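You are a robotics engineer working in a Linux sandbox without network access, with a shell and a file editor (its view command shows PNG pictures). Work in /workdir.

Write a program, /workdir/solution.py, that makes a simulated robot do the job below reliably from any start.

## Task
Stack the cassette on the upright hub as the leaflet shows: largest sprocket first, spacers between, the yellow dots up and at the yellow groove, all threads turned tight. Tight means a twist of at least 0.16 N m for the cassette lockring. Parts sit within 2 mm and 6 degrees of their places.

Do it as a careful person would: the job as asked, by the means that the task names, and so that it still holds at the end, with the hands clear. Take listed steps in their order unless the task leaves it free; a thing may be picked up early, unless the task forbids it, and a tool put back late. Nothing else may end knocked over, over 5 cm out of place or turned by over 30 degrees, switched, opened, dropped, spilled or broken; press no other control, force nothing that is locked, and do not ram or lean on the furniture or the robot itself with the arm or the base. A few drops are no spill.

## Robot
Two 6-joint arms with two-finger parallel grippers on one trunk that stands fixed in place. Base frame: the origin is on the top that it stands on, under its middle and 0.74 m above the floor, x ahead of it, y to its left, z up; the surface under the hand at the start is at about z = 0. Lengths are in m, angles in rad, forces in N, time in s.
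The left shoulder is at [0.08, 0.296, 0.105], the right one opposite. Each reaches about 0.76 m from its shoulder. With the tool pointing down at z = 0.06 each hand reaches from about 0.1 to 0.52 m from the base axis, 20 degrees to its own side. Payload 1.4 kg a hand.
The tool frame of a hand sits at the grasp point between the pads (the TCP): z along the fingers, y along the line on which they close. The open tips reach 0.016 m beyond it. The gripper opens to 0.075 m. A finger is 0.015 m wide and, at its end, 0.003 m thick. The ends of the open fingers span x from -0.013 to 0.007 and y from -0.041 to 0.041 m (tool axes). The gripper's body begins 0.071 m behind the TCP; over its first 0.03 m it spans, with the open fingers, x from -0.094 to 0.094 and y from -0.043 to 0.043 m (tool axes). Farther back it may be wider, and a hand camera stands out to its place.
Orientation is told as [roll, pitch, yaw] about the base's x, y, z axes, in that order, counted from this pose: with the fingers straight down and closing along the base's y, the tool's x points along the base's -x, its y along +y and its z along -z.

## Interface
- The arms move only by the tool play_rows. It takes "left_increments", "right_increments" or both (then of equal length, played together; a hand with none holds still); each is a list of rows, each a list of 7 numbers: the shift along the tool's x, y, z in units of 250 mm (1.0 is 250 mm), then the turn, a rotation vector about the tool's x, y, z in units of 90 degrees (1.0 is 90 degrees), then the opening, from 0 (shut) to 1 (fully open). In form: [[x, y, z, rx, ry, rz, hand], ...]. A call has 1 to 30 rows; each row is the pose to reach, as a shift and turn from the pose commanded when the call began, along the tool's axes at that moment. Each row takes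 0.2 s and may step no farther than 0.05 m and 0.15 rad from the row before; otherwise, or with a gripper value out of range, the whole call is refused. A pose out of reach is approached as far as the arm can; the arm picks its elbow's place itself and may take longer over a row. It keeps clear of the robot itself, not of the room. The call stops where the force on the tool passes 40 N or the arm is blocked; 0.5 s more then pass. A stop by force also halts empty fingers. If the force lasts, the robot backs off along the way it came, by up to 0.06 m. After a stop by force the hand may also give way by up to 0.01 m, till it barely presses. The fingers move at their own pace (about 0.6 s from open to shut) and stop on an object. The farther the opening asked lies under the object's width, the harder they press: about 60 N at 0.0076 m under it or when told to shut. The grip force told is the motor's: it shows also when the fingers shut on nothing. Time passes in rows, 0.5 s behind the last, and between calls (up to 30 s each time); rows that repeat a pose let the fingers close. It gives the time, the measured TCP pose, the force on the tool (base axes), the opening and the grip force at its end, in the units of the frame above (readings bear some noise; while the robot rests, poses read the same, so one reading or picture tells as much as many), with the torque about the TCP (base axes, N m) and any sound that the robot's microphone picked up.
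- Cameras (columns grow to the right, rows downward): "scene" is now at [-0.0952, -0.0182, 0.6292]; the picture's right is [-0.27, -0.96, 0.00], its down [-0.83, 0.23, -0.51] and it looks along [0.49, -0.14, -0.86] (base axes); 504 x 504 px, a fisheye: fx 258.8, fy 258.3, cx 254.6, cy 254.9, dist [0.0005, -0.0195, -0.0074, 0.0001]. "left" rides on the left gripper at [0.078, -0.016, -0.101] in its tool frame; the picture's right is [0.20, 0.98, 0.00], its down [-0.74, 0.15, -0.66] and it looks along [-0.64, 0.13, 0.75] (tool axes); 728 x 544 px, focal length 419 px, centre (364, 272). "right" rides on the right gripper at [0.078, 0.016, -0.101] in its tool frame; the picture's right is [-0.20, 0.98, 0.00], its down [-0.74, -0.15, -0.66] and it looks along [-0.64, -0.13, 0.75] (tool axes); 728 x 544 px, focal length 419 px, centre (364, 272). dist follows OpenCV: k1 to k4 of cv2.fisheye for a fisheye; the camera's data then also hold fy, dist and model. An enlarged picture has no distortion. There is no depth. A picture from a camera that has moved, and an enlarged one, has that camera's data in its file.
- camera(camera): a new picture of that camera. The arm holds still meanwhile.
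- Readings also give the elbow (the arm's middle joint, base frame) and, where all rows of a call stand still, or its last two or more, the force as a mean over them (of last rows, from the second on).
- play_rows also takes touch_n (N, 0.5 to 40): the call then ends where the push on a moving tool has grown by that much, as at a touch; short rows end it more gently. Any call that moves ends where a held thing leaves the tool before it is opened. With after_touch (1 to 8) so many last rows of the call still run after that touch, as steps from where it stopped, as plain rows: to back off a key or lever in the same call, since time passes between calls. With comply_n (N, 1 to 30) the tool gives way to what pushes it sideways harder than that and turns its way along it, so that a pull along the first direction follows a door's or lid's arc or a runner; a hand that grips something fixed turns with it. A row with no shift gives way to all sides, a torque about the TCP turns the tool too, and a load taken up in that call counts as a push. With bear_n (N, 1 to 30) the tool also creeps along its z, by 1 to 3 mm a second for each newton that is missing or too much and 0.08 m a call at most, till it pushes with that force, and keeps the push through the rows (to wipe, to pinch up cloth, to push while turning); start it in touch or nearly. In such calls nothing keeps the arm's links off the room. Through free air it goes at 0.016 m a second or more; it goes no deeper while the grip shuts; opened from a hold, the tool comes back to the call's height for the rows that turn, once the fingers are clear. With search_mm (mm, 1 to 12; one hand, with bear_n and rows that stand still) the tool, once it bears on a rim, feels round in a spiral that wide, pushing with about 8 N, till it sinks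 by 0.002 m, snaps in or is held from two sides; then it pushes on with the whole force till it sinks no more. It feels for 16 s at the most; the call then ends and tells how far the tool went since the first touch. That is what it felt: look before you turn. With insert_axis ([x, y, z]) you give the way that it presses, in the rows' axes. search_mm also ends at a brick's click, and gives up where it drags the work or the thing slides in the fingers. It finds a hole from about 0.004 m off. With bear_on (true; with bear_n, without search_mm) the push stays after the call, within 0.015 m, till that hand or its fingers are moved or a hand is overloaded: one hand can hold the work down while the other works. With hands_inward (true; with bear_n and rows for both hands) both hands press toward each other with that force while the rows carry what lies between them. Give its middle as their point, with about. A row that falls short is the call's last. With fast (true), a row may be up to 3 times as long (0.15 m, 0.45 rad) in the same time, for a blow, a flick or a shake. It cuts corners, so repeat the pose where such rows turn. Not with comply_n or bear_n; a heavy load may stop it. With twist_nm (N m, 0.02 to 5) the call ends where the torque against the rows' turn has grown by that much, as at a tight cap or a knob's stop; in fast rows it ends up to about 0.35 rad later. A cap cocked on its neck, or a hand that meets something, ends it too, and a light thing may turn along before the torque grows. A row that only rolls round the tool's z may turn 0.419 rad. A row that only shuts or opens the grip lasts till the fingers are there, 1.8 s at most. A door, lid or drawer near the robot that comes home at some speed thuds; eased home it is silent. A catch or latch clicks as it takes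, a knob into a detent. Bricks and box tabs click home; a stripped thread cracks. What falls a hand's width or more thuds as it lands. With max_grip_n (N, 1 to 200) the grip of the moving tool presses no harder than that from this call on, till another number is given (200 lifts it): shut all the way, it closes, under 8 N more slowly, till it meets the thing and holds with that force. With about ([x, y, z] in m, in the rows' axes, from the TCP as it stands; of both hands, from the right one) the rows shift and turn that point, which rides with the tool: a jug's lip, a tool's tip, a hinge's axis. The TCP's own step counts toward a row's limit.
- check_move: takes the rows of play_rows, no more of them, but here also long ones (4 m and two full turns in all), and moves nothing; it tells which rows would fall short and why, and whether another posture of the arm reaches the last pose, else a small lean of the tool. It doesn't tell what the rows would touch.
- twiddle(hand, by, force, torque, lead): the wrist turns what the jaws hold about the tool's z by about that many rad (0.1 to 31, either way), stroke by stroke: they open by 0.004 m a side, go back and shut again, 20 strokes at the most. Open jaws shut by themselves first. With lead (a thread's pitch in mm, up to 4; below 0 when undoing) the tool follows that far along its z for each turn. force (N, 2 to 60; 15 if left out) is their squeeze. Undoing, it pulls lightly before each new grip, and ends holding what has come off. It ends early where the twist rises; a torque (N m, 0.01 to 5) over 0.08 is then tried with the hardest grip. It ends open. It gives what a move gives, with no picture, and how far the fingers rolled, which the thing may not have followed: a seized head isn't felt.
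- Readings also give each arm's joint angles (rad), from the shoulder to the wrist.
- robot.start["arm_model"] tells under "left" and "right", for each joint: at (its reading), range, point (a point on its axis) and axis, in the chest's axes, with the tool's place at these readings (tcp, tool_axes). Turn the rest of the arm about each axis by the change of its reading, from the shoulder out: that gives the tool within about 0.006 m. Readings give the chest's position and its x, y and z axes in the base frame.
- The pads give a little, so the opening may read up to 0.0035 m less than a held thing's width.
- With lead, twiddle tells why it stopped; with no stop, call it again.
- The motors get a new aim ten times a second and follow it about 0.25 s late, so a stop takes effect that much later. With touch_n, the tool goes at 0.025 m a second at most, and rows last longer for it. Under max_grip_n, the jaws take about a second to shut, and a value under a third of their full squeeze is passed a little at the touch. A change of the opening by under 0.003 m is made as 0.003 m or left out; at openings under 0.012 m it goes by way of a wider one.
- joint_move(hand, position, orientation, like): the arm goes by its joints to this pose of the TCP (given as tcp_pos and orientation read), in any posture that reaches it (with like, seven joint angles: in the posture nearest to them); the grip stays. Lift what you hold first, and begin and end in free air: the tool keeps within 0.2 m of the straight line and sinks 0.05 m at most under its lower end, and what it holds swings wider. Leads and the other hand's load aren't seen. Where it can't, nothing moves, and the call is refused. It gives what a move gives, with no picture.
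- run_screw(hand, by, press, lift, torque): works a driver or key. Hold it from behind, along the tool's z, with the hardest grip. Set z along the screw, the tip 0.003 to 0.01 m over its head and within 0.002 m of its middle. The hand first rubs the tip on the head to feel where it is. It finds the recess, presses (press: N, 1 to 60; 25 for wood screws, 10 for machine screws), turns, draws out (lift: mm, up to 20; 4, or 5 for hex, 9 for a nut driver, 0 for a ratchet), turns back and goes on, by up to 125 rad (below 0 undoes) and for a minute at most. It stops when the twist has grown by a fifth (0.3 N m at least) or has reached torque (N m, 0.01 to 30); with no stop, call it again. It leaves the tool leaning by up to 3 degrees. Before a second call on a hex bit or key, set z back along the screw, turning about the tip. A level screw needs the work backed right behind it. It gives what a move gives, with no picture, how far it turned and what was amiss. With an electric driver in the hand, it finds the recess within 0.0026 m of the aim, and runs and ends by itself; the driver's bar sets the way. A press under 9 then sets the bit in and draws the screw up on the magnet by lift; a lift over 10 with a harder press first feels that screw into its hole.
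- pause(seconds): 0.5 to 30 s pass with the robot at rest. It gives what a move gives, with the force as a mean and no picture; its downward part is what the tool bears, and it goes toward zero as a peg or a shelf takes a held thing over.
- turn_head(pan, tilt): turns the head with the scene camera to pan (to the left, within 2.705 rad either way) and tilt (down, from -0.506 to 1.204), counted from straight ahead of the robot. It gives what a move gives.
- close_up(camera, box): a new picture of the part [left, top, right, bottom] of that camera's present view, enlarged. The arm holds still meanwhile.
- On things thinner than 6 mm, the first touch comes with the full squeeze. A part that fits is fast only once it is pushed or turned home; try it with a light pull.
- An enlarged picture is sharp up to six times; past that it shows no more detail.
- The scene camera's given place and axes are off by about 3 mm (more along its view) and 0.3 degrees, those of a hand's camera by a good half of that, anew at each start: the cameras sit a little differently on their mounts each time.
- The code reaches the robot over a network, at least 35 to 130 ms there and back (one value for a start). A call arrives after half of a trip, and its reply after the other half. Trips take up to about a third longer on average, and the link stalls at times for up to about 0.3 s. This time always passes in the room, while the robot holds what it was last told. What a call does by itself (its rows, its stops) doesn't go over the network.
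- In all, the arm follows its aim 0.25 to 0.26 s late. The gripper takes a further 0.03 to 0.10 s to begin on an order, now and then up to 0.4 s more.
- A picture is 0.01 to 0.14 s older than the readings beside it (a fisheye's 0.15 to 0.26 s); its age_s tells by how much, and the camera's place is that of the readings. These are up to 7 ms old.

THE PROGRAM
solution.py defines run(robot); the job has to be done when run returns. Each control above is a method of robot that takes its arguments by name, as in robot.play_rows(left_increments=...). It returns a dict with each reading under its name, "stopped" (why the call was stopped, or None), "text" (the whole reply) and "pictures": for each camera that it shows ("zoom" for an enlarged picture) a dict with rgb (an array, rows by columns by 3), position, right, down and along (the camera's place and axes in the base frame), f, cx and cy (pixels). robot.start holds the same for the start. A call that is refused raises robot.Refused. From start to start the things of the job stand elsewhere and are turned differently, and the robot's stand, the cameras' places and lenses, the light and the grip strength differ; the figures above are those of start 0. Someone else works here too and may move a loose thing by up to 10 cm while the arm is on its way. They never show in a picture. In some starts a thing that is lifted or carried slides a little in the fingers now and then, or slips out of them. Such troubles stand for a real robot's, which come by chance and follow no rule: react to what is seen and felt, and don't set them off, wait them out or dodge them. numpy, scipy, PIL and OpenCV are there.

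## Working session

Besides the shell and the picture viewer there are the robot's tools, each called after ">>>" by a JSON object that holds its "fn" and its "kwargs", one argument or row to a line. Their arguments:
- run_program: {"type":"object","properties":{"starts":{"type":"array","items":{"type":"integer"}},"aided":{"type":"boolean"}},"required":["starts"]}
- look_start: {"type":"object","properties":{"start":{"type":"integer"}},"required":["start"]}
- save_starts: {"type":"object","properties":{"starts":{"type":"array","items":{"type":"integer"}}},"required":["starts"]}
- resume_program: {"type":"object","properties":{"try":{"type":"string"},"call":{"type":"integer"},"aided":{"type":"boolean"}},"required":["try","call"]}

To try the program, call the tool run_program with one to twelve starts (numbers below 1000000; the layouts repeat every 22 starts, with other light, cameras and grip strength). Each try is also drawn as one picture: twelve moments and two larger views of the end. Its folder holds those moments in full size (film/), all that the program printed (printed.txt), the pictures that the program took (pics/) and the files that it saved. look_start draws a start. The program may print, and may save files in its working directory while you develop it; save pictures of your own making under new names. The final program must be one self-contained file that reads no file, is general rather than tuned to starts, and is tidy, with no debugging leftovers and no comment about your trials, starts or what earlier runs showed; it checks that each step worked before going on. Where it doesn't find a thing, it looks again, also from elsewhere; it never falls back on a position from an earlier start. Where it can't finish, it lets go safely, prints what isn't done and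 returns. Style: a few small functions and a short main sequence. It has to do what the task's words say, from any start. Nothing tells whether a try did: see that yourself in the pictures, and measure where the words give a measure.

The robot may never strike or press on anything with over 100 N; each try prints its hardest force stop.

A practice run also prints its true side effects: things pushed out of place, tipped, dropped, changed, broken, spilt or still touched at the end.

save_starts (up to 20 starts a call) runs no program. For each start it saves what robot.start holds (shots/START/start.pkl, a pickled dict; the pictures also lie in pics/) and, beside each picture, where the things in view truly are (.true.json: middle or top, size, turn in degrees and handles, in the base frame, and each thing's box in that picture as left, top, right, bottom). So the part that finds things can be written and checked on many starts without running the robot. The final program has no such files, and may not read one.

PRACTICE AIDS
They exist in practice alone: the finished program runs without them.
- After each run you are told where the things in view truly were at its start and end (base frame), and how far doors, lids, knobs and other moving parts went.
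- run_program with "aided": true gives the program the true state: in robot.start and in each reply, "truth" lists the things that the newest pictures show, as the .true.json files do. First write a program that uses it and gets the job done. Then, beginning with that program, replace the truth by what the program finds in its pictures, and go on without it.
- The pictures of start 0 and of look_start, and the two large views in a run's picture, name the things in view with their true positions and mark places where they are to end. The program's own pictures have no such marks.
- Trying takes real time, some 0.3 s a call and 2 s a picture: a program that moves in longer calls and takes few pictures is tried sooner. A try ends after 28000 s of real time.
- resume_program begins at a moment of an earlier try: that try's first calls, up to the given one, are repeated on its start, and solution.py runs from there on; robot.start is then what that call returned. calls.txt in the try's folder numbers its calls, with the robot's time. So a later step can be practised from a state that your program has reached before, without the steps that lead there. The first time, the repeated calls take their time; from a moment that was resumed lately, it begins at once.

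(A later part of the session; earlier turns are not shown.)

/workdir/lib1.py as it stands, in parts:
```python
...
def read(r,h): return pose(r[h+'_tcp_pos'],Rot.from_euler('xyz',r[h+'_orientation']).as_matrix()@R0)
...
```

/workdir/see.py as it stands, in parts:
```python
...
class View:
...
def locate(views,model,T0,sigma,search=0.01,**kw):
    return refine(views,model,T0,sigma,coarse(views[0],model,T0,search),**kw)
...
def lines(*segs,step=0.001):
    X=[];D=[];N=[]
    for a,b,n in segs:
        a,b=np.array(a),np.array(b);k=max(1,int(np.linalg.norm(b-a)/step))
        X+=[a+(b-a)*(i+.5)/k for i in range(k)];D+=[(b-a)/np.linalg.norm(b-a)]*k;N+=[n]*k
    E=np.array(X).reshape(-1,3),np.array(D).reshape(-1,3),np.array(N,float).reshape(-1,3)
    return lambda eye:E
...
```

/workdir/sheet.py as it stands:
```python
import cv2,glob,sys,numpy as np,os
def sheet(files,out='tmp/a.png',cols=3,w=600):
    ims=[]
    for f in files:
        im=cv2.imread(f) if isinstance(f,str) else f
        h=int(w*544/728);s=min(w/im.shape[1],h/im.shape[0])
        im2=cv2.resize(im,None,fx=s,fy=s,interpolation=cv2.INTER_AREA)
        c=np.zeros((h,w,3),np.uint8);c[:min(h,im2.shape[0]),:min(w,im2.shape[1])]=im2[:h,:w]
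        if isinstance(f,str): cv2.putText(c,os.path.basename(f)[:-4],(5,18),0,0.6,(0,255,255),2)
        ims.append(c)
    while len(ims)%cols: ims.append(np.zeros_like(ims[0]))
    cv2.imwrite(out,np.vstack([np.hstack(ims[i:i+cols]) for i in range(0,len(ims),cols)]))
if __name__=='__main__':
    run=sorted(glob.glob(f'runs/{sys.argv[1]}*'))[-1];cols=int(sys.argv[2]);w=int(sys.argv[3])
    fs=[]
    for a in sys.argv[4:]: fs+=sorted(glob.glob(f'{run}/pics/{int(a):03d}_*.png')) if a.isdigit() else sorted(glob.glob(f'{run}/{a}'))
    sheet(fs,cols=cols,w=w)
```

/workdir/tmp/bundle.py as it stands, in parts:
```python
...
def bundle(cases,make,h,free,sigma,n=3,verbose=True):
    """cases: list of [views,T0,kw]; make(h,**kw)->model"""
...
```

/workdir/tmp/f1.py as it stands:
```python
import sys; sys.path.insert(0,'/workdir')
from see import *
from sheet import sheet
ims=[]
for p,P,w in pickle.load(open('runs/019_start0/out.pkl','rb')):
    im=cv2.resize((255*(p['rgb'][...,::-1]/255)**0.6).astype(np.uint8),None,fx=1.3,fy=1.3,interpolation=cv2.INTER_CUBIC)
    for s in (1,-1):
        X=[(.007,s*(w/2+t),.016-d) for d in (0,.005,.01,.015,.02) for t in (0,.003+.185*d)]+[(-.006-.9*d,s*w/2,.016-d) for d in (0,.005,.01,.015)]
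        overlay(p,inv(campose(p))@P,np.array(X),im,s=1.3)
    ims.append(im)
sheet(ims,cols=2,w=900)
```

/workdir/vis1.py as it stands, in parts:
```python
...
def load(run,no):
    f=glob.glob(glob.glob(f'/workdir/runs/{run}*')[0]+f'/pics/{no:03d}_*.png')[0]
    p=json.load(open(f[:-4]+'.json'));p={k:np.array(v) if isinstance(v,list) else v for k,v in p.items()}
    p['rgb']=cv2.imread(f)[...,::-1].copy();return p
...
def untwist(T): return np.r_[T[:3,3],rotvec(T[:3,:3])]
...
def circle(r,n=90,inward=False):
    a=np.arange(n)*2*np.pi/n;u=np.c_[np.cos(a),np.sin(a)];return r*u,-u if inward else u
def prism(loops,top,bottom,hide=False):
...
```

>>> {"fn": "run_program", "kwargs": {
  "starts": [0],
  "aided": true
}}

```text
start 0: the program ran to its end; ended at 16 s after 20 calls; force stops 0; side effects: none; picture: runs/019_start0/film.png
truly, at the start (base frame, m): thirty six tooth sprocket middle [0.486, 0.287, 0.086], turned 95.0 degrees; thirty two tooth sprocket middle [0.448, 0.283, 0.078], turned 95.0 degrees; sprocket spacer middle [0.42, -0.158, 0.027], turned -95.0 degrees; twenty eight tooth sprocket middle [0.41, 0.28, 0.07], turned 95.0 degrees; sprocket spacer middle [0.414, -0.229, 0.027], turned -95.0 degrees; twenty four tooth sprocket middle [0.372, 0.277, 0.062], turned 95.0 degrees; sprocket spacer middle [0.408, -0.301, 0.027], turned -95.0 degrees; twenty one tooth sprocket middle [0.333, 0.274, 0.056], turned 95.0 degrees; sprocket spacer middle [0.402, -0.373, 0.027], turned -95.0 degrees; eighteen tooth sprocket middle [0.295, 0.27, 0.05], turned 95.0 degrees; sixteen tooth sprocket middle [0.257, 0.267, 0.046], turned 95.0 degrees; fourteen tooth sprocket middle [0.273, -0.086, 0.025], turned -95.0 degrees; sprocket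 spacer middle [0.341, -0.26, 0.027], turned -95.0 degrees; twelve tooth sprocket middle [0.266, -0.175, 0.025], turned -95.0 degrees; sprocket spacer middle [0.335, -0.331, 0.027], turned -95.0 degrees; eleven tooth sprocket middle [0.259, -0.26, 0.026], turned -95.0 degrees
truly, at the end (base frame, m): thirty six tooth sprocket middle [0.486, 0.287, 0.086], turned 95.0 degrees; thirty two tooth sprocket middle [0.448, 0.283, 0.078], turned 95.0 degrees; sprocket spacer middle [0.42, -0.158, 0.027], turned -95.0 degrees; twenty eight tooth sprocket middle [0.41, 0.28, 0.07], turned 95.0 degrees; sprocket spacer middle [0.414, -0.229, 0.027], turned -95.0 degrees; twenty four tooth sprocket middle [0.372, 0.277, 0.062], turned 95.0 degrees; sprocket spacer middle [0.408, -0.301, 0.027], turned -95.0 degrees; twenty one tooth sprocket middle [0.333, 0.274, 0.056], turned 95.0 degrees; sprocket spacer middle [0.402, -0.373, 0.027], turned -95.0 degrees; eighteen tooth sprocket middle [0.295, 0.27, 0.05], turned 95.0 degrees; sixteen tooth sprocket middle [0.257, 0.267, 0.046], turned 95.0 degrees; sprocket spacer middle [0.347, -0.188, 0.027], turned -95.0 degrees; fourteen tooth sprocket middle [0.273, -0.086, 0.025], turned -95.0 degrees; sprocket spacer middle [0.341, -0.26, 0.027], turned -95.0 degrees; twelve tooth sprocket middle [0.266, -0.175, 0.025], turned -95.0 degrees; sprocket spacer middle [0.335, -0.331, 0.027], turned -95.0 degrees
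s in reach', 'every row is in reach': '', 'truth': [{'name': 'thirty six tooth sprocket', 'centre': [0.486, 0.287, 0.086], 'size': [0.149, 0.149, 0.002], 'yaw': 95.0, 'tilt': 89, 'foot_top_z': [0.012, 0.161]}, {'name': 'thirty two tooth sprocket', 'centre': [0.448, 0.283, 0.078], 'size': [0.133, 0.133, 0.002], 'yaw': 95.0, 'tilt': 89, 'foot_top_z': [0.012, 0.145]}, {'name': 'sprocket spacer', 'centre': [0.42, -0.158, 0.027], 'size': [0.041, 0.04, 0.002], 'yaw': -95.0, 'tilt': 0, 'foot_top_z': [0.026, 0.028]}, {'name': 'twenty eight tooth sprocket', 'centre': [0.41, 0.28, 0.07], 'size': [0.117, 0.117, 0.002], 'yaw': 95.0, 'tilt': 89, 'foot_top_z': [0.012, 0.129]}, {'name': 'sprocket spacer', 'centre': [0.414, -0.229, 0.027], 'size': [0.041, 0.04, 0.002], 'yaw': -95.0, 'tilt': 0, 'foot_top_z': [0.026, 0.028]}, {'name': 'twenty four tooth sprocket', 'centre': [0.372, 0.277, 0.062], 'size': [0.101, 0.101, 0.002], 'yaw': 95.0, 'tilt': 89, 'foot_top_z': [0.012, 0.113]}, {'name': 'sprocket spacer', 'centre': [0.408, -0.301, 0.027], 'size': [0.041, 0.04, 0.002], 'yaw': -95.0, 'tilt': 0, 'foot_top_z': [0.026, 0.028]}, {'name': 'twenty one tooth sprocket', 'centre': [0.333, 0.274, 0.056], 'size': [0.089, 0.088, 0.002], 'yaw': 95.0, 'tilt': 90, 'foot_top_z': [0.012, 0.1]}, {'name': 'sprocket spacer', 'centre': [0.402, -0.373, 0.027], 'size': [0.041, 0.04, 0.002], 'yaw': -95.0, 'tilt': 0, 'foot_top_z': [0.026, 0.028]}, {'name': 'eighteen tooth sprocket', 'centre': [0.295, 0.27, 0.05], 'size': [0.077, 0.076, 0.002], 'yaw': 95.0, 'tilt': 90, 'foot_top_z': [0.012, 0.088]}, {'name': 'sixteen tooth sprocket', 'centre': [0.257, 0.267, 0.046], 'size': [0.069, 0.068, 0.002], 'yaw': 95.0, 'tilt': 90, 'foot_top_z': [0.012, 0.08]}, {'name': 'fourteen tooth sprocket', 'centre': [0.273, -0.086,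 0.025], 'size': [0.061, 0.06, 0.002], 'yaw': -95.0, 'tilt': 0, 'foot_top_z': [0.024, 0.026]}, {'name': 'sprocket spacer', 'centre': [0.341, -0.26, 0.027], 'size': [0.041, 0.04, 0.002], 'yaw': -95.0, 'tilt': 0, 'foot_top_z': [0.026, 0.028]}, {'name': 'twelve tooth sprocket', 'centre': [0.266, -0.175, 0.025], 'size': [0.053, 0.052, 0.002], 'yaw': -95.0, 'tilt': 0, 'foot_top_z': [0.024, 0.026]}, {'name': 'sprocket spacer', 'centre': [0.335, -0.331, 0.027], 'size': [0.041, 0.04, 0.002], 'yaw': -95.0, 'tilt': 0, 'foot_top_z': [0.026, 0.028]}, {'name': 'eleven tooth sprocket', 'centre': [0.259, -0.26, 0.026], 'size': [0.049, 0.049, 0.003], 'yaw': -95.0, 'tilt': 0, 'foot_top_z': [0.024, 0.027]}]}
```

```bash
cd /workdir && python tmp/f1.py && echo ok
```

```text
ok
```

```bash
cd /workdir && cut -c1-900 runs/019_start0/printed.txt | sed "s/'truth'.*//"; tail -c 90 <(head -1 runs/019_start0/printed.txt)
```

```text
{'stopped': None, 'text': "right hand would fall short: row 1, 2 (row 1: the arm would meet the robot's body; short by 0.049 m and 0.0 rad; no clear posture reaches the last pose from here; it does with the tool turned by [0.0, 0.262, -0.017] rad about the base axes)", 'right hand would fall short': "row 1, 2 (row 1: the arm would meet the robot's body; short by 0.049 m and 0.0 rad; no clear posture reaches the last pose from here; it does with the tool turned by [0.0, 0.262, -0.017] rad about the base axes)", 
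{'stopped': None, 'text': 'every row is in reach', 'every row is in reach': '', 
lt': 0, 'foot_top_z': [0.024, 0.027]}]} [-0.2643 -0.5497  2.5739  0.6735  0.0767 -0.1598]
```

View /workdir/tmp/a.png

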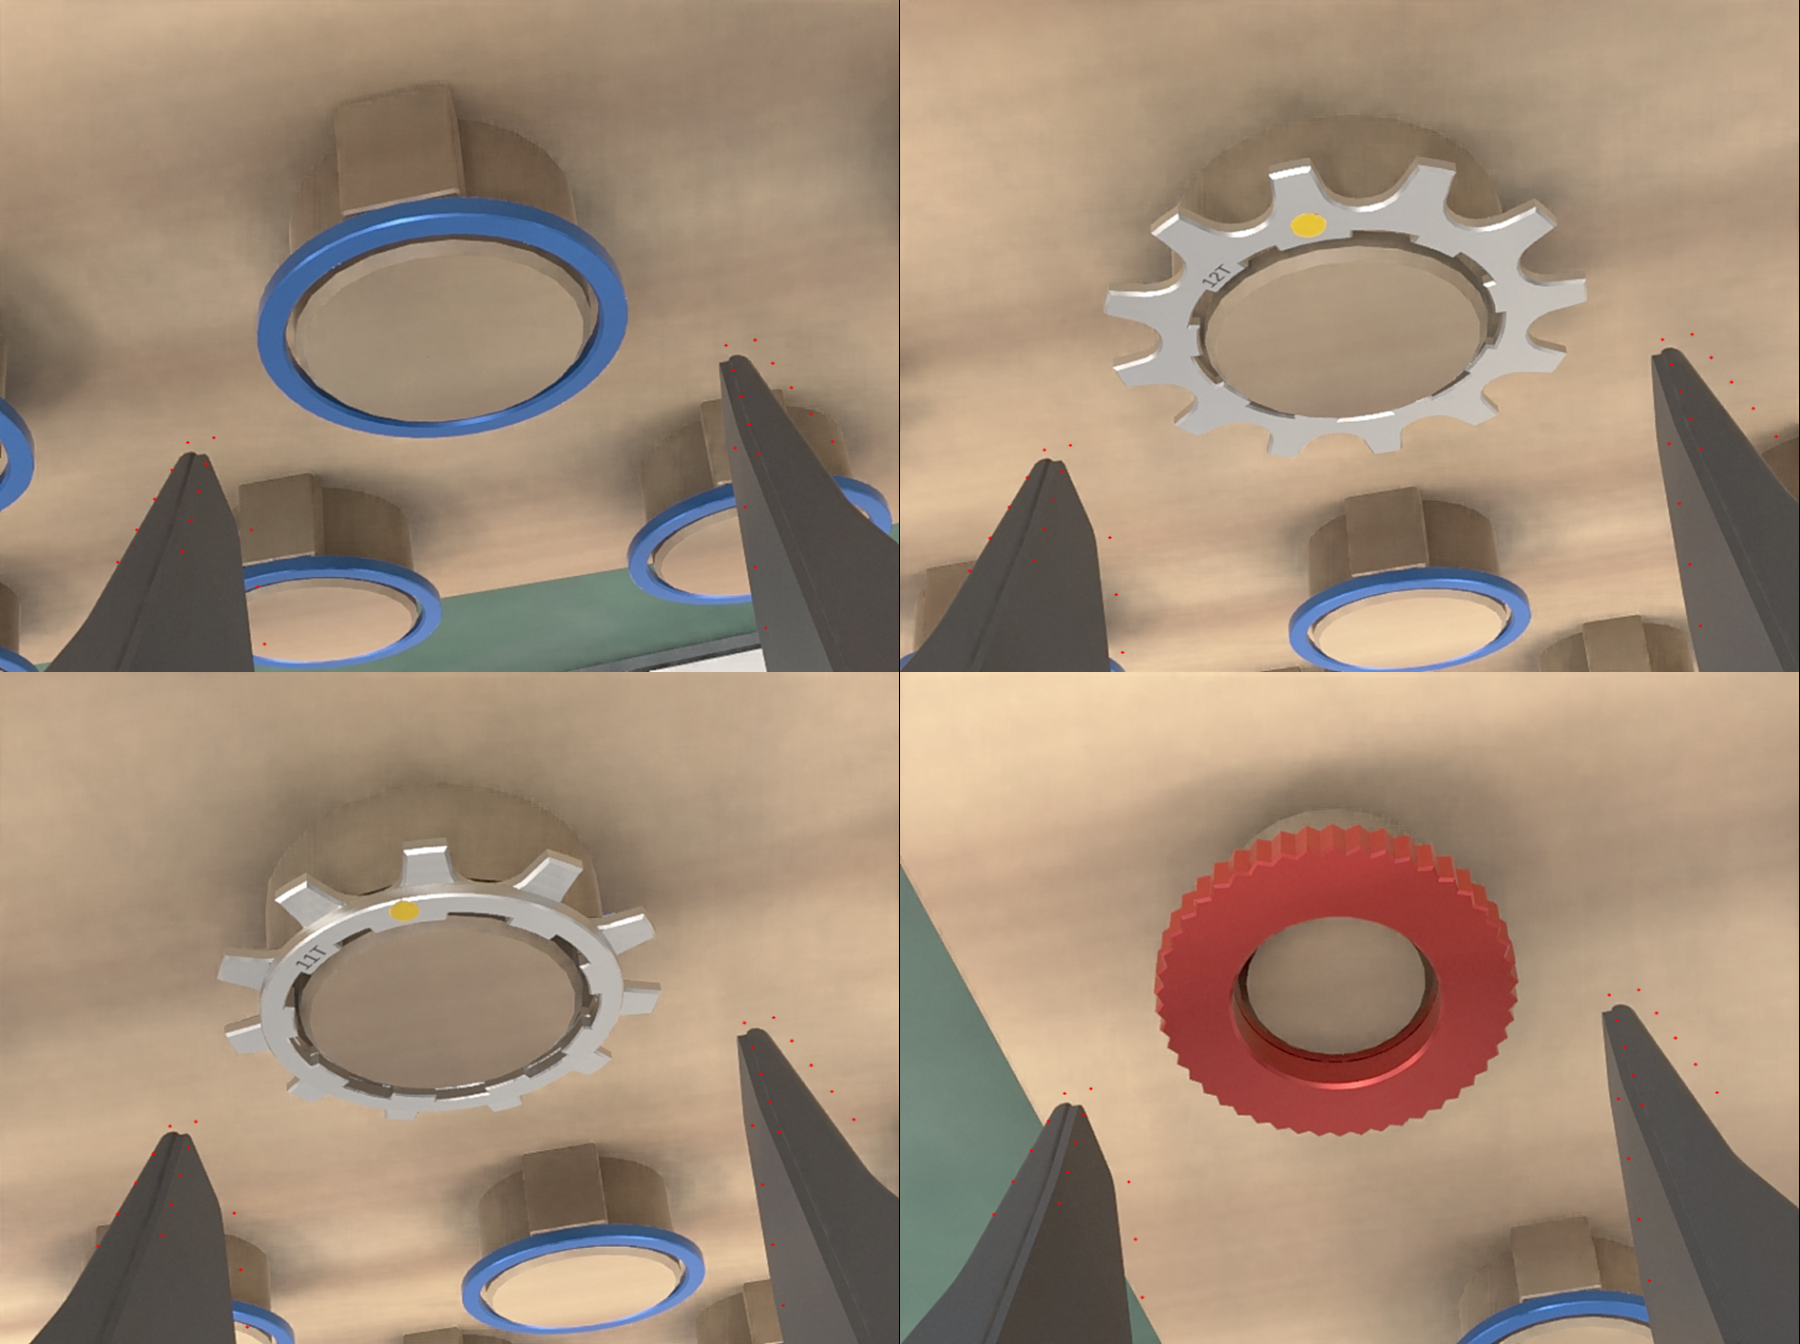

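```bash
cd /workdir
cat >> see.py <<'E'
FP=dict(t0=.003,t1=.0067,zt=.016,x0=-.006,x1=-.0195,top=.0145)
def fingermodel(width,h=FP):
    segs=[]
    for s in (1,-1):
        y=s*width/2
        segs+=[((.007,y+s*(h['t0']+(h['t1']-h['t0'])*.15),.013),(.007,y+s*h['t1'],-.004),(0,s,0)),((h['x0']-.001,y,.0149),(h['x1'],y,.001),(-1,0,1)),((.003,y,h['zt']),(-.005,y,h['zt']),(0,0,1))]
        segs+=[((.007,y+s*.0003,h['top']),(.007,y+s*.0024,h['top']),(0,0,1))]*3
    return [('dark',lines(*segs,step=0.0007))]
SPP=dict(o=.02025,i=.0176,t=.00235)
def spacermodel(h=SPP):
    t=h['t']/2;inner=circle(h['i'],70,True)
    return [('blue',prism([circle(h['o'],90)],t,-t)),('blue',prism([inner],t,-t,True))]
LP=dict(o=.0198,i=.0102,t=.004)
def lockmodel(h=LP):
    return [('red',prism([circle(h['o'],120)],0,-h['t'])),('red',prism([circle(h['i'],60,True)],0,0,True))]
E
cat > tmp/f2.py <<'E'
import sys; sys.path.insert(0,'/workdir');sys.path.insert(0,'/workdir/tmp')
from see import *
from bundle import bundle
from sheet import sheet
cases=[]
for s in range(22):
    st=pickle.load(open(f'shots/{s}/start.pkl','rb'))
    for h in ('left','right'):
        if h in st['pictures']: cases.append([[View(st['pictures'][h])],read(st,h),dict(width=st[h+'_gripper_width'])])
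print(len(cases))
import see
ol=see.locate
import bundle as B
B.locate=lambda v,m,T,s:ol(v,m,T,s,search=0.004)
h,Ts=bundle(cases,fingermodel,FP,list(FP),[.001,.001,.001,.0001,.0001,.003],4,False)
D=np.array([untwist(inv(c[1])@T) for c,T in zip(cases,Ts)])*[1e3,1e3,1e3,57,57,57];print(D[::2].mean(0),D[1::2].mean(0),D.std(0))
dbg={}
for p,P,w in pickle.load(open('runs/019_start0/out.pkl','rb')):
    T,i=locate([View(p)],fingermodel(w,h),P,[.002,.002,.002,.0001,.0001,.003],search=0.004,dbg=dbg);print(untwist(inv(P)@T)*[1e3,1e3,1e3,57,57,57],i['inl'],i['sd']);dbg={len(dbg)*7+k:v for k,v in enumerate(dbg.values())}
sheet([d[230:] for d in dbg.values()][:2],cols=2,w=800)
E
python tmp/f2.py
```

```text
44
{'t0': np.float64(2.29), 't1': np.float64(5.9), 'zt': np.float64(14.61), 'x0': np.float64(-4.15), 'x1': np.float64(-17.32), 'top': np.float64(12.61)} 0.68
{'t0': np.float64(2.19), 't1': np.float64(5.78), 'zt': np.float64(14.82), 'x0': np.float64(-3.58), 'x1': np.float64(-17.01), 'top': np.float64(13.3)} 0.8
{'t0': np.float64(2.21), 't1': np.float64(5.79), 'zt': np.float64(14.9), 'x0': np.float64(-3.41), 'x1': np.float64(-16.95), 'top': np.float64(13.91)} 0.85
{'t0': np.float64(2.22), 't1': np.float64(5.8), 'zt': np.float64(14.92), 'x0': np.float64(-3.37), 'x1': np.float64(-16.93), 'top': np.float64(14.14)} 0.9
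sd [0.06 0.05 0.15 0.16 0.16 0.17]
[-0.6809 -0.0459  0.1581  0.      0.     -0.0123] [-1.3279 -0.2241 -0.0367  0.0001  0.     -0.0474] [1.2838 1.0795 1.5747 0.0001 0.     0.0822]
[-0.3695 -1.0496  0.1818  0.      0.0001 -0.0165] 0.84 [0.04 0.03 0.09 0.01 0.01 0.08]
[-0.5395 -1.3459  0.8207  0.0004  0.0001 -0.115 ] 0.94 [0.03 0.02 0.07 0.01 0.01 0.07]
[-0.0532 -0.9625  0.5371  0.0002  0.0001  0.0349] 0.94 [0.04 0.02 0.07 0.01 0.01 0.06]
[-0.0646 -1.0774 -0.2326  0.0005  0.     -0.0375] 0.93 [0.04 0.02 0.08 0.01 0.01 0.08]
```

```bash
cd /workdir && ls && wc -l *.py
```

```text
__pycache__
lib0.py
lib1.py
lib2.py
lib3.py
models.py
pics
runs
see.py
sheet.py
shots
solution.py
start0
tmp
vis1.py
   25 lib0.py
   90 lib1.py
   30 lib2.py
   29 lib3.py
   27 models.py
  105 see.py
   17 sheet.py
   15 solution.py
   76 vis1.py
  414 total
```

```bash
cd /workdir && cat lib1.py lib2.py lib3.py
```

```text
import numpy as np, pickle, time, cv2, json
from scipy.spatial.transform import Rotation as Rot
np.set_printoptions(precision=4,suppress=True,linewidth=200)
R0=np.diag([-1.,1,-1])
HOME=np.array([[0,0,1.],[0,1,0],[-1,0,0]])
def rx(a): c,s=np.cos(a),np.sin(a);return np.array([[1,0,0],[0,c,-s],[0,s,c]])
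def ry(a): c,s=np.cos(a),np.sin(a);return np.array([[c,0,s],[0,1,0],[-s,0,c]])
def rz(a): c,s=np.cos(a),np.sin(a);return np.array([[c,-s,0],[s,c,0],[0,0,1]])
def pose(p=(0,0,0),R=np.eye(3)):
    T=np.eye(4);T[:3,:3]=R;T[:3,3]=p;return T
def shift(T,d): return pose(d)@T
inv=np.linalg.inv
def rotvec(R): return Rot.from_matrix(R).as_rotvec()
def read(r,h): return pose(r[h+'_tcp_pos'],Rot.from_euler('xyz',r[h+'_orientation']).as_matrix()@R0)
def diff(A,B): return np.r_[(B[:3,3]-A[:3,3])*1000,np.degrees(rotvec(B[:3,:3]@A[:3,:3].T))].round(2)
LO=np.array([-2.58,-1.536,0.035,-1.536,-1.536,-2.059]);HI=np.array([2.58,2.059,3.054,1.536,1.536,2.059])
L1,L2,BEND=0.264,np.hypot(0.245,0.06),np.arctan2(0.06,0.245)
def ik(side,T):
    R=T[:3,:3]
    W=T[:3,3]-0.1663*R[:,2]-0.044*R[:,0]-np.array([0.06,0.3*side,0.105])
    az=np.arctan2(W[1],W[0]);r=np.hypot(W[0],W[1])-0.02
    M=rz(-az)@R@HOME.T
    yaw=np.arcsin(np.clip(M[1,0],-1,1));pitch=np.arctan2(-M[2,0],M[0,0]);roll=np.arctan2(-M[1,2],M[1,1])
    a=r-0.074*np.cos(pitch);b=W[2]+0.074*np.sin(pitch)
    c=(a*a+b*b-L1*L1-L2*L2)/(2*L1*L2)
    if abs(c)>1: return None
    e=np.arccos(c)
    q2=np.arctan2(a,b)-np.arctan2(L2*np.sin(e),L1+L2*np.cos(e));q3=e+BEND
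    return np.array([az,q2,q3,pitch-q2-q3+np.pi/2,yaw,roll])
def frames(side,q):
    F=[pose([0.06,0.3*side,0.105],rz(q[0]))@pose([0.02,0,0],ry(q[1]))]
    F.append(F[-1]@pose([0,0,0.264],ry(q[2]-np.pi/2)))
    F.append(F[-1]@pose([0.245,0,0.06],ry(q[3])))
    F.append(F[-1]@pose([0.074,0,0],rz(q[4])))
    F.append(F[-1]@pose(R=rx(q[5]))@pose([0.1663,0,-0.044],HOME))
    return F
def fk(side,q): return frames(side,q)[-1]
def margin(q): return -1 if q is None else min((q-LO).min(),(HI-q).min(),q[2]-BEND-0.15)
class Arm:
    def __init__(s,robot,h):
        s.robot=robot;s.h=h;s.side=1 if h=='left' else -1;s.r=robot.start;s.cmd=read(s.r,h);s.open=min(1.,s.r[h+'_gripper_width']/0.075)
    @property
    def T(s): return read(s.r,s.h)
    @property
    def F(s): return np.array(s.r[s.h+'_wrist_force'])
    @property
    def width(s): return s.r[s.h+'_gripper_width']
    def play(s,Ts,opening=None,**kw):
        if opening is not None: s.open=opening
        for i in range(0,len(Ts),30):
            rows=[]
            for T in Ts[i:i+30]:
                D=inv(s.cmd)@T;rows.append([float(x) for x in (*(D[:3,3]/0.25),*(rotvec(D[:3,:3])/(np.pi/2)),s.open)])
            s.r=s.robot.play_rows(**{s.h+'_increments':rows},**kw);s.cmd=T.copy()
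            if s.r['stopped'] or 'bear_n' in kw or 'comply_n' in kw:
                if s.r['stopped']: print('STOP',s.r['stopped'])
                s.cmd=s.T;break
            if np.linalg.norm(diff(s.cmd,s.T)[:3])>15: print([l for l in s.r['text'].split('\n') if not l.startswith(('left_','right_','chest','head'))],s.r['stopped']);raise RuntimeError('short')
        return s.r
    def go(s,T,step=0.03,turn=0.12,hold=0,**kw):
        D=inv(s.cmd)@T;v=rotvec(D[:3,:3])
        n=max(1,int(np.ceil(max(np.linalg.norm(D[:3,3])/step,np.linalg.norm(v)/turn))))
        Ts=[s.cmd@pose(D[:3,3]*k/n,Rot.from_rotvec(v*k/n).as_matrix()) for k in list(range(1,n+1))+[n]*hold]
        m=min(margin(ik(s.side,t)) for t in Ts)
        if m<0: print('LIMIT',m,ik(s.side,T))
        return s.play(Ts,**kw)
    def swing(s,T,**kw):
        a,b=ik(s.side,s.cmd),ik(s.side,T)
        if margin(b)<0: print('LIMIT',b)
        for n in range(1,200):
            Ts=[fk(s.side,a+(b-a)*k/n) for k in range(n+1)]
            if all(np.linalg.norm(A[:3,3]-B[:3,3])<0.04 and np.linalg.norm(rotvec(A[:3,:3].T@B[:3,:3]))<0.14 for A,B in zip(Ts,Ts[1:])): break
        return s.play(Ts[1:],**kw)
    def settle(s,T,tol=0.4,n=6,**kw):
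        for i in range(n):
            e=diff(s.T,T)
            if np.linalg.norm(e[:3])<tol and np.linalg.norm(e[3:])<0.4: break
            s.go(s.cmd@inv(s.T)@T,**kw)
        return diff(T,s.T)
def pixel(pic,P):
    d=np.array(P)-pic['position'];z=d@pic['along'];xy=np.array([d@pic['right']/z,d@pic['down']/z])
    if 'dist' in pic:
        K=np.array([[pic['f'],0,pic['cx']],[0,pic['fy'],pic['cy']],[0,0,1]])
        return cv2.fisheye.distortPoints(xy.reshape(1,1,2),K,np.array(pic['dist']))[0,0],np.linalg.norm(d)
    return xy*pic['f']+[pic['cx'],pic['cy']],z
def zoom(robot,cam,pic,P,size):
    (u,v),z=pixel(pic,P);H,W=pic['rgb'].shape[:2]
    h=min(pic['f']*size/z/2,H/2);w=h*W/H
    u=np.clip(u,w,W-w);v=np.clip(v,h,H-h)
    return robot.close_up(camera=cam,box=[float(x) for x in (u-w,v-h,u+w,v+h)])
from vis1 import *
CAMS={'left':pose([0.078,-0.016,-0.101]),'right':pose([0.078,0.016,-0.101])}
class CArm(Arm):
    """works in true coordinates, given joint offsets"""
    def __init__(s,robot,h,off):
        super().__init__(robot,h);s.off=np.radians(off)
    def toread(s,T): return fk(s.side,ik(s.side,T)-s.off)
    def totrue(s,T): return fk(s.side,ik(s.side,T)+s.off)
    @property
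    def P(s): return s.totrue(s.T)
    @property
    def aim(s): return s.totrue(s.cmd)
    def to(s,T,**kw): return s.go(s.toread(T),**kw)
    def sw(s,T,**kw): return s.swing(s.toread(T),**kw)
    def st(s,T,**kw): return s.settle(s.toread(T),**kw)
    def fix(s,p):
        C=s.P@inv(s.T)@campose(p);p=dict(p);p.update(position=C[:3,3],right=C[:3,0],down=C[:3,1],along=C[:3,2]);return p
    def look(s,P=None,size=0.07):
        if P is None:
            r=s.robot.camera(camera=s.h);return s.fix(r['pictures'][s.h])
        p=dict(s.robot.start['pictures'][s.h]) if not hasattr(s,'p0') else s.p0
        return s.fix(zoom(s.robot,s.h,s.vpic(),P,size)['pictures']['zoom'])
    def vpic(s):
        C=s.P@s.mount;return dict(position=C[:3,3],right=C[:3,0],down=C[:3,1],along=C[:3,2],f=s.f,cx=364,cy=272,rgb=np.zeros((544,728,0)))
def arms(robot,offs):
    out=[]
    for h in ('left','right'):
        a=CArm(robot,h,offs[h]);p=robot.start['pictures'].get(h) or robot.camera(camera=h)['pictures'][h];a.mount=inv(a.T)@campose(p);a.f=p['f'];out.append(a)
    return out
OFF0={'right':[.9,.4,-.8,-.1,-.1,7.2],'left':[-1,-.3,.4,-.3,1.2,-4.7]}
from lib2 import *
Z=np.array([0,0,1.])
TEETH=[36,32,28,24,21,18,16,14,12,11]
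NAMES=dict(zip(TEETH,['thirty six','thirty two','twenty eight','twenty four','twenty one','eighteen','sixteen','fourteen','twelve','eleven']))
def tip(n): return 0.0127/2/np.sin(np.pi/n)+0.0019
GAUGE={'right':twist(np.r_[-.0002,-.0031,-.002,np.radians([-.13,-.12,-1.22])]),'left':twist(np.r_[-.0003,.0003,-.0006,np.radians([.03,-.03,.92])])}
class GArm(CArm):
    def toread(s,T): return fk(s.side,ik(s.side,inv(GAUGE[s.h])@T)-s.off)
    def totrue(s,T): return GAUGE[s.h]@fk(s.side,ik(s.side,T)+s.off)
    def log(s,msg=''): print(msg,'t',round(s.r['time'],1),'P',(s.P[:3,3]*1000).round(1),'lag',diff(s.aim,s.P),'F',s.F,'w',s.width,s.r[s.h+'_gripper_force'],s.r.get('sound',''))
def arms(robot,offs=OFF0):
    out=[]
    for h in ('left','right'):
        a=GArm(robot,h,offs[h]);p=robot.camera(camera=h)['pictures'][h];a.mount=inv(a.T)@campose(p);a.f=p['f'];out.append(a)
    return out
def truth(r,n):
    return [t for t in r['truth'] if t['name'].startswith(NAMES[n])][0]
def rackpose(t):
    a=np.radians(t['yaw']-90);n=np.array([np.cos(a),np.sin(a),0])
    return pose(t['centre'],np.c_[Z,np.cross(-n,Z),-n])
def pinch(n,phi,flip,beta=0,depth=0.014):
    u=np.array([np.cos(phi),np.sin(phi),0]);y=flip*Z;g=np.array([np.cos(phi+beta),np.sin(phi+beta),0])
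    return pose(g*(tip(n)-depth)+u*0.016,np.c_[np.cross(y,-u),y,-u])
def scene(robot,P,size):
    if not hasattr(robot,'_sp'): robot._sp=robot.camera(camera='scene')['pictures']['scene']
    return zoom(robot,'scene',robot._sp,P,size)['pictures']['zoom']
def jac(side,q,P):
    F=frames(side,q);A=[(np.array([0.06,0.3*side,0]),Z)]+[(F[f][:3,3],F[f][:3,a]) for f,a in ((0,1),(1,1),(2,1),(3,2),(3,0))]
    return np.array([np.r_[np.cross(a,P-o),a] for o,a in A]).T
```

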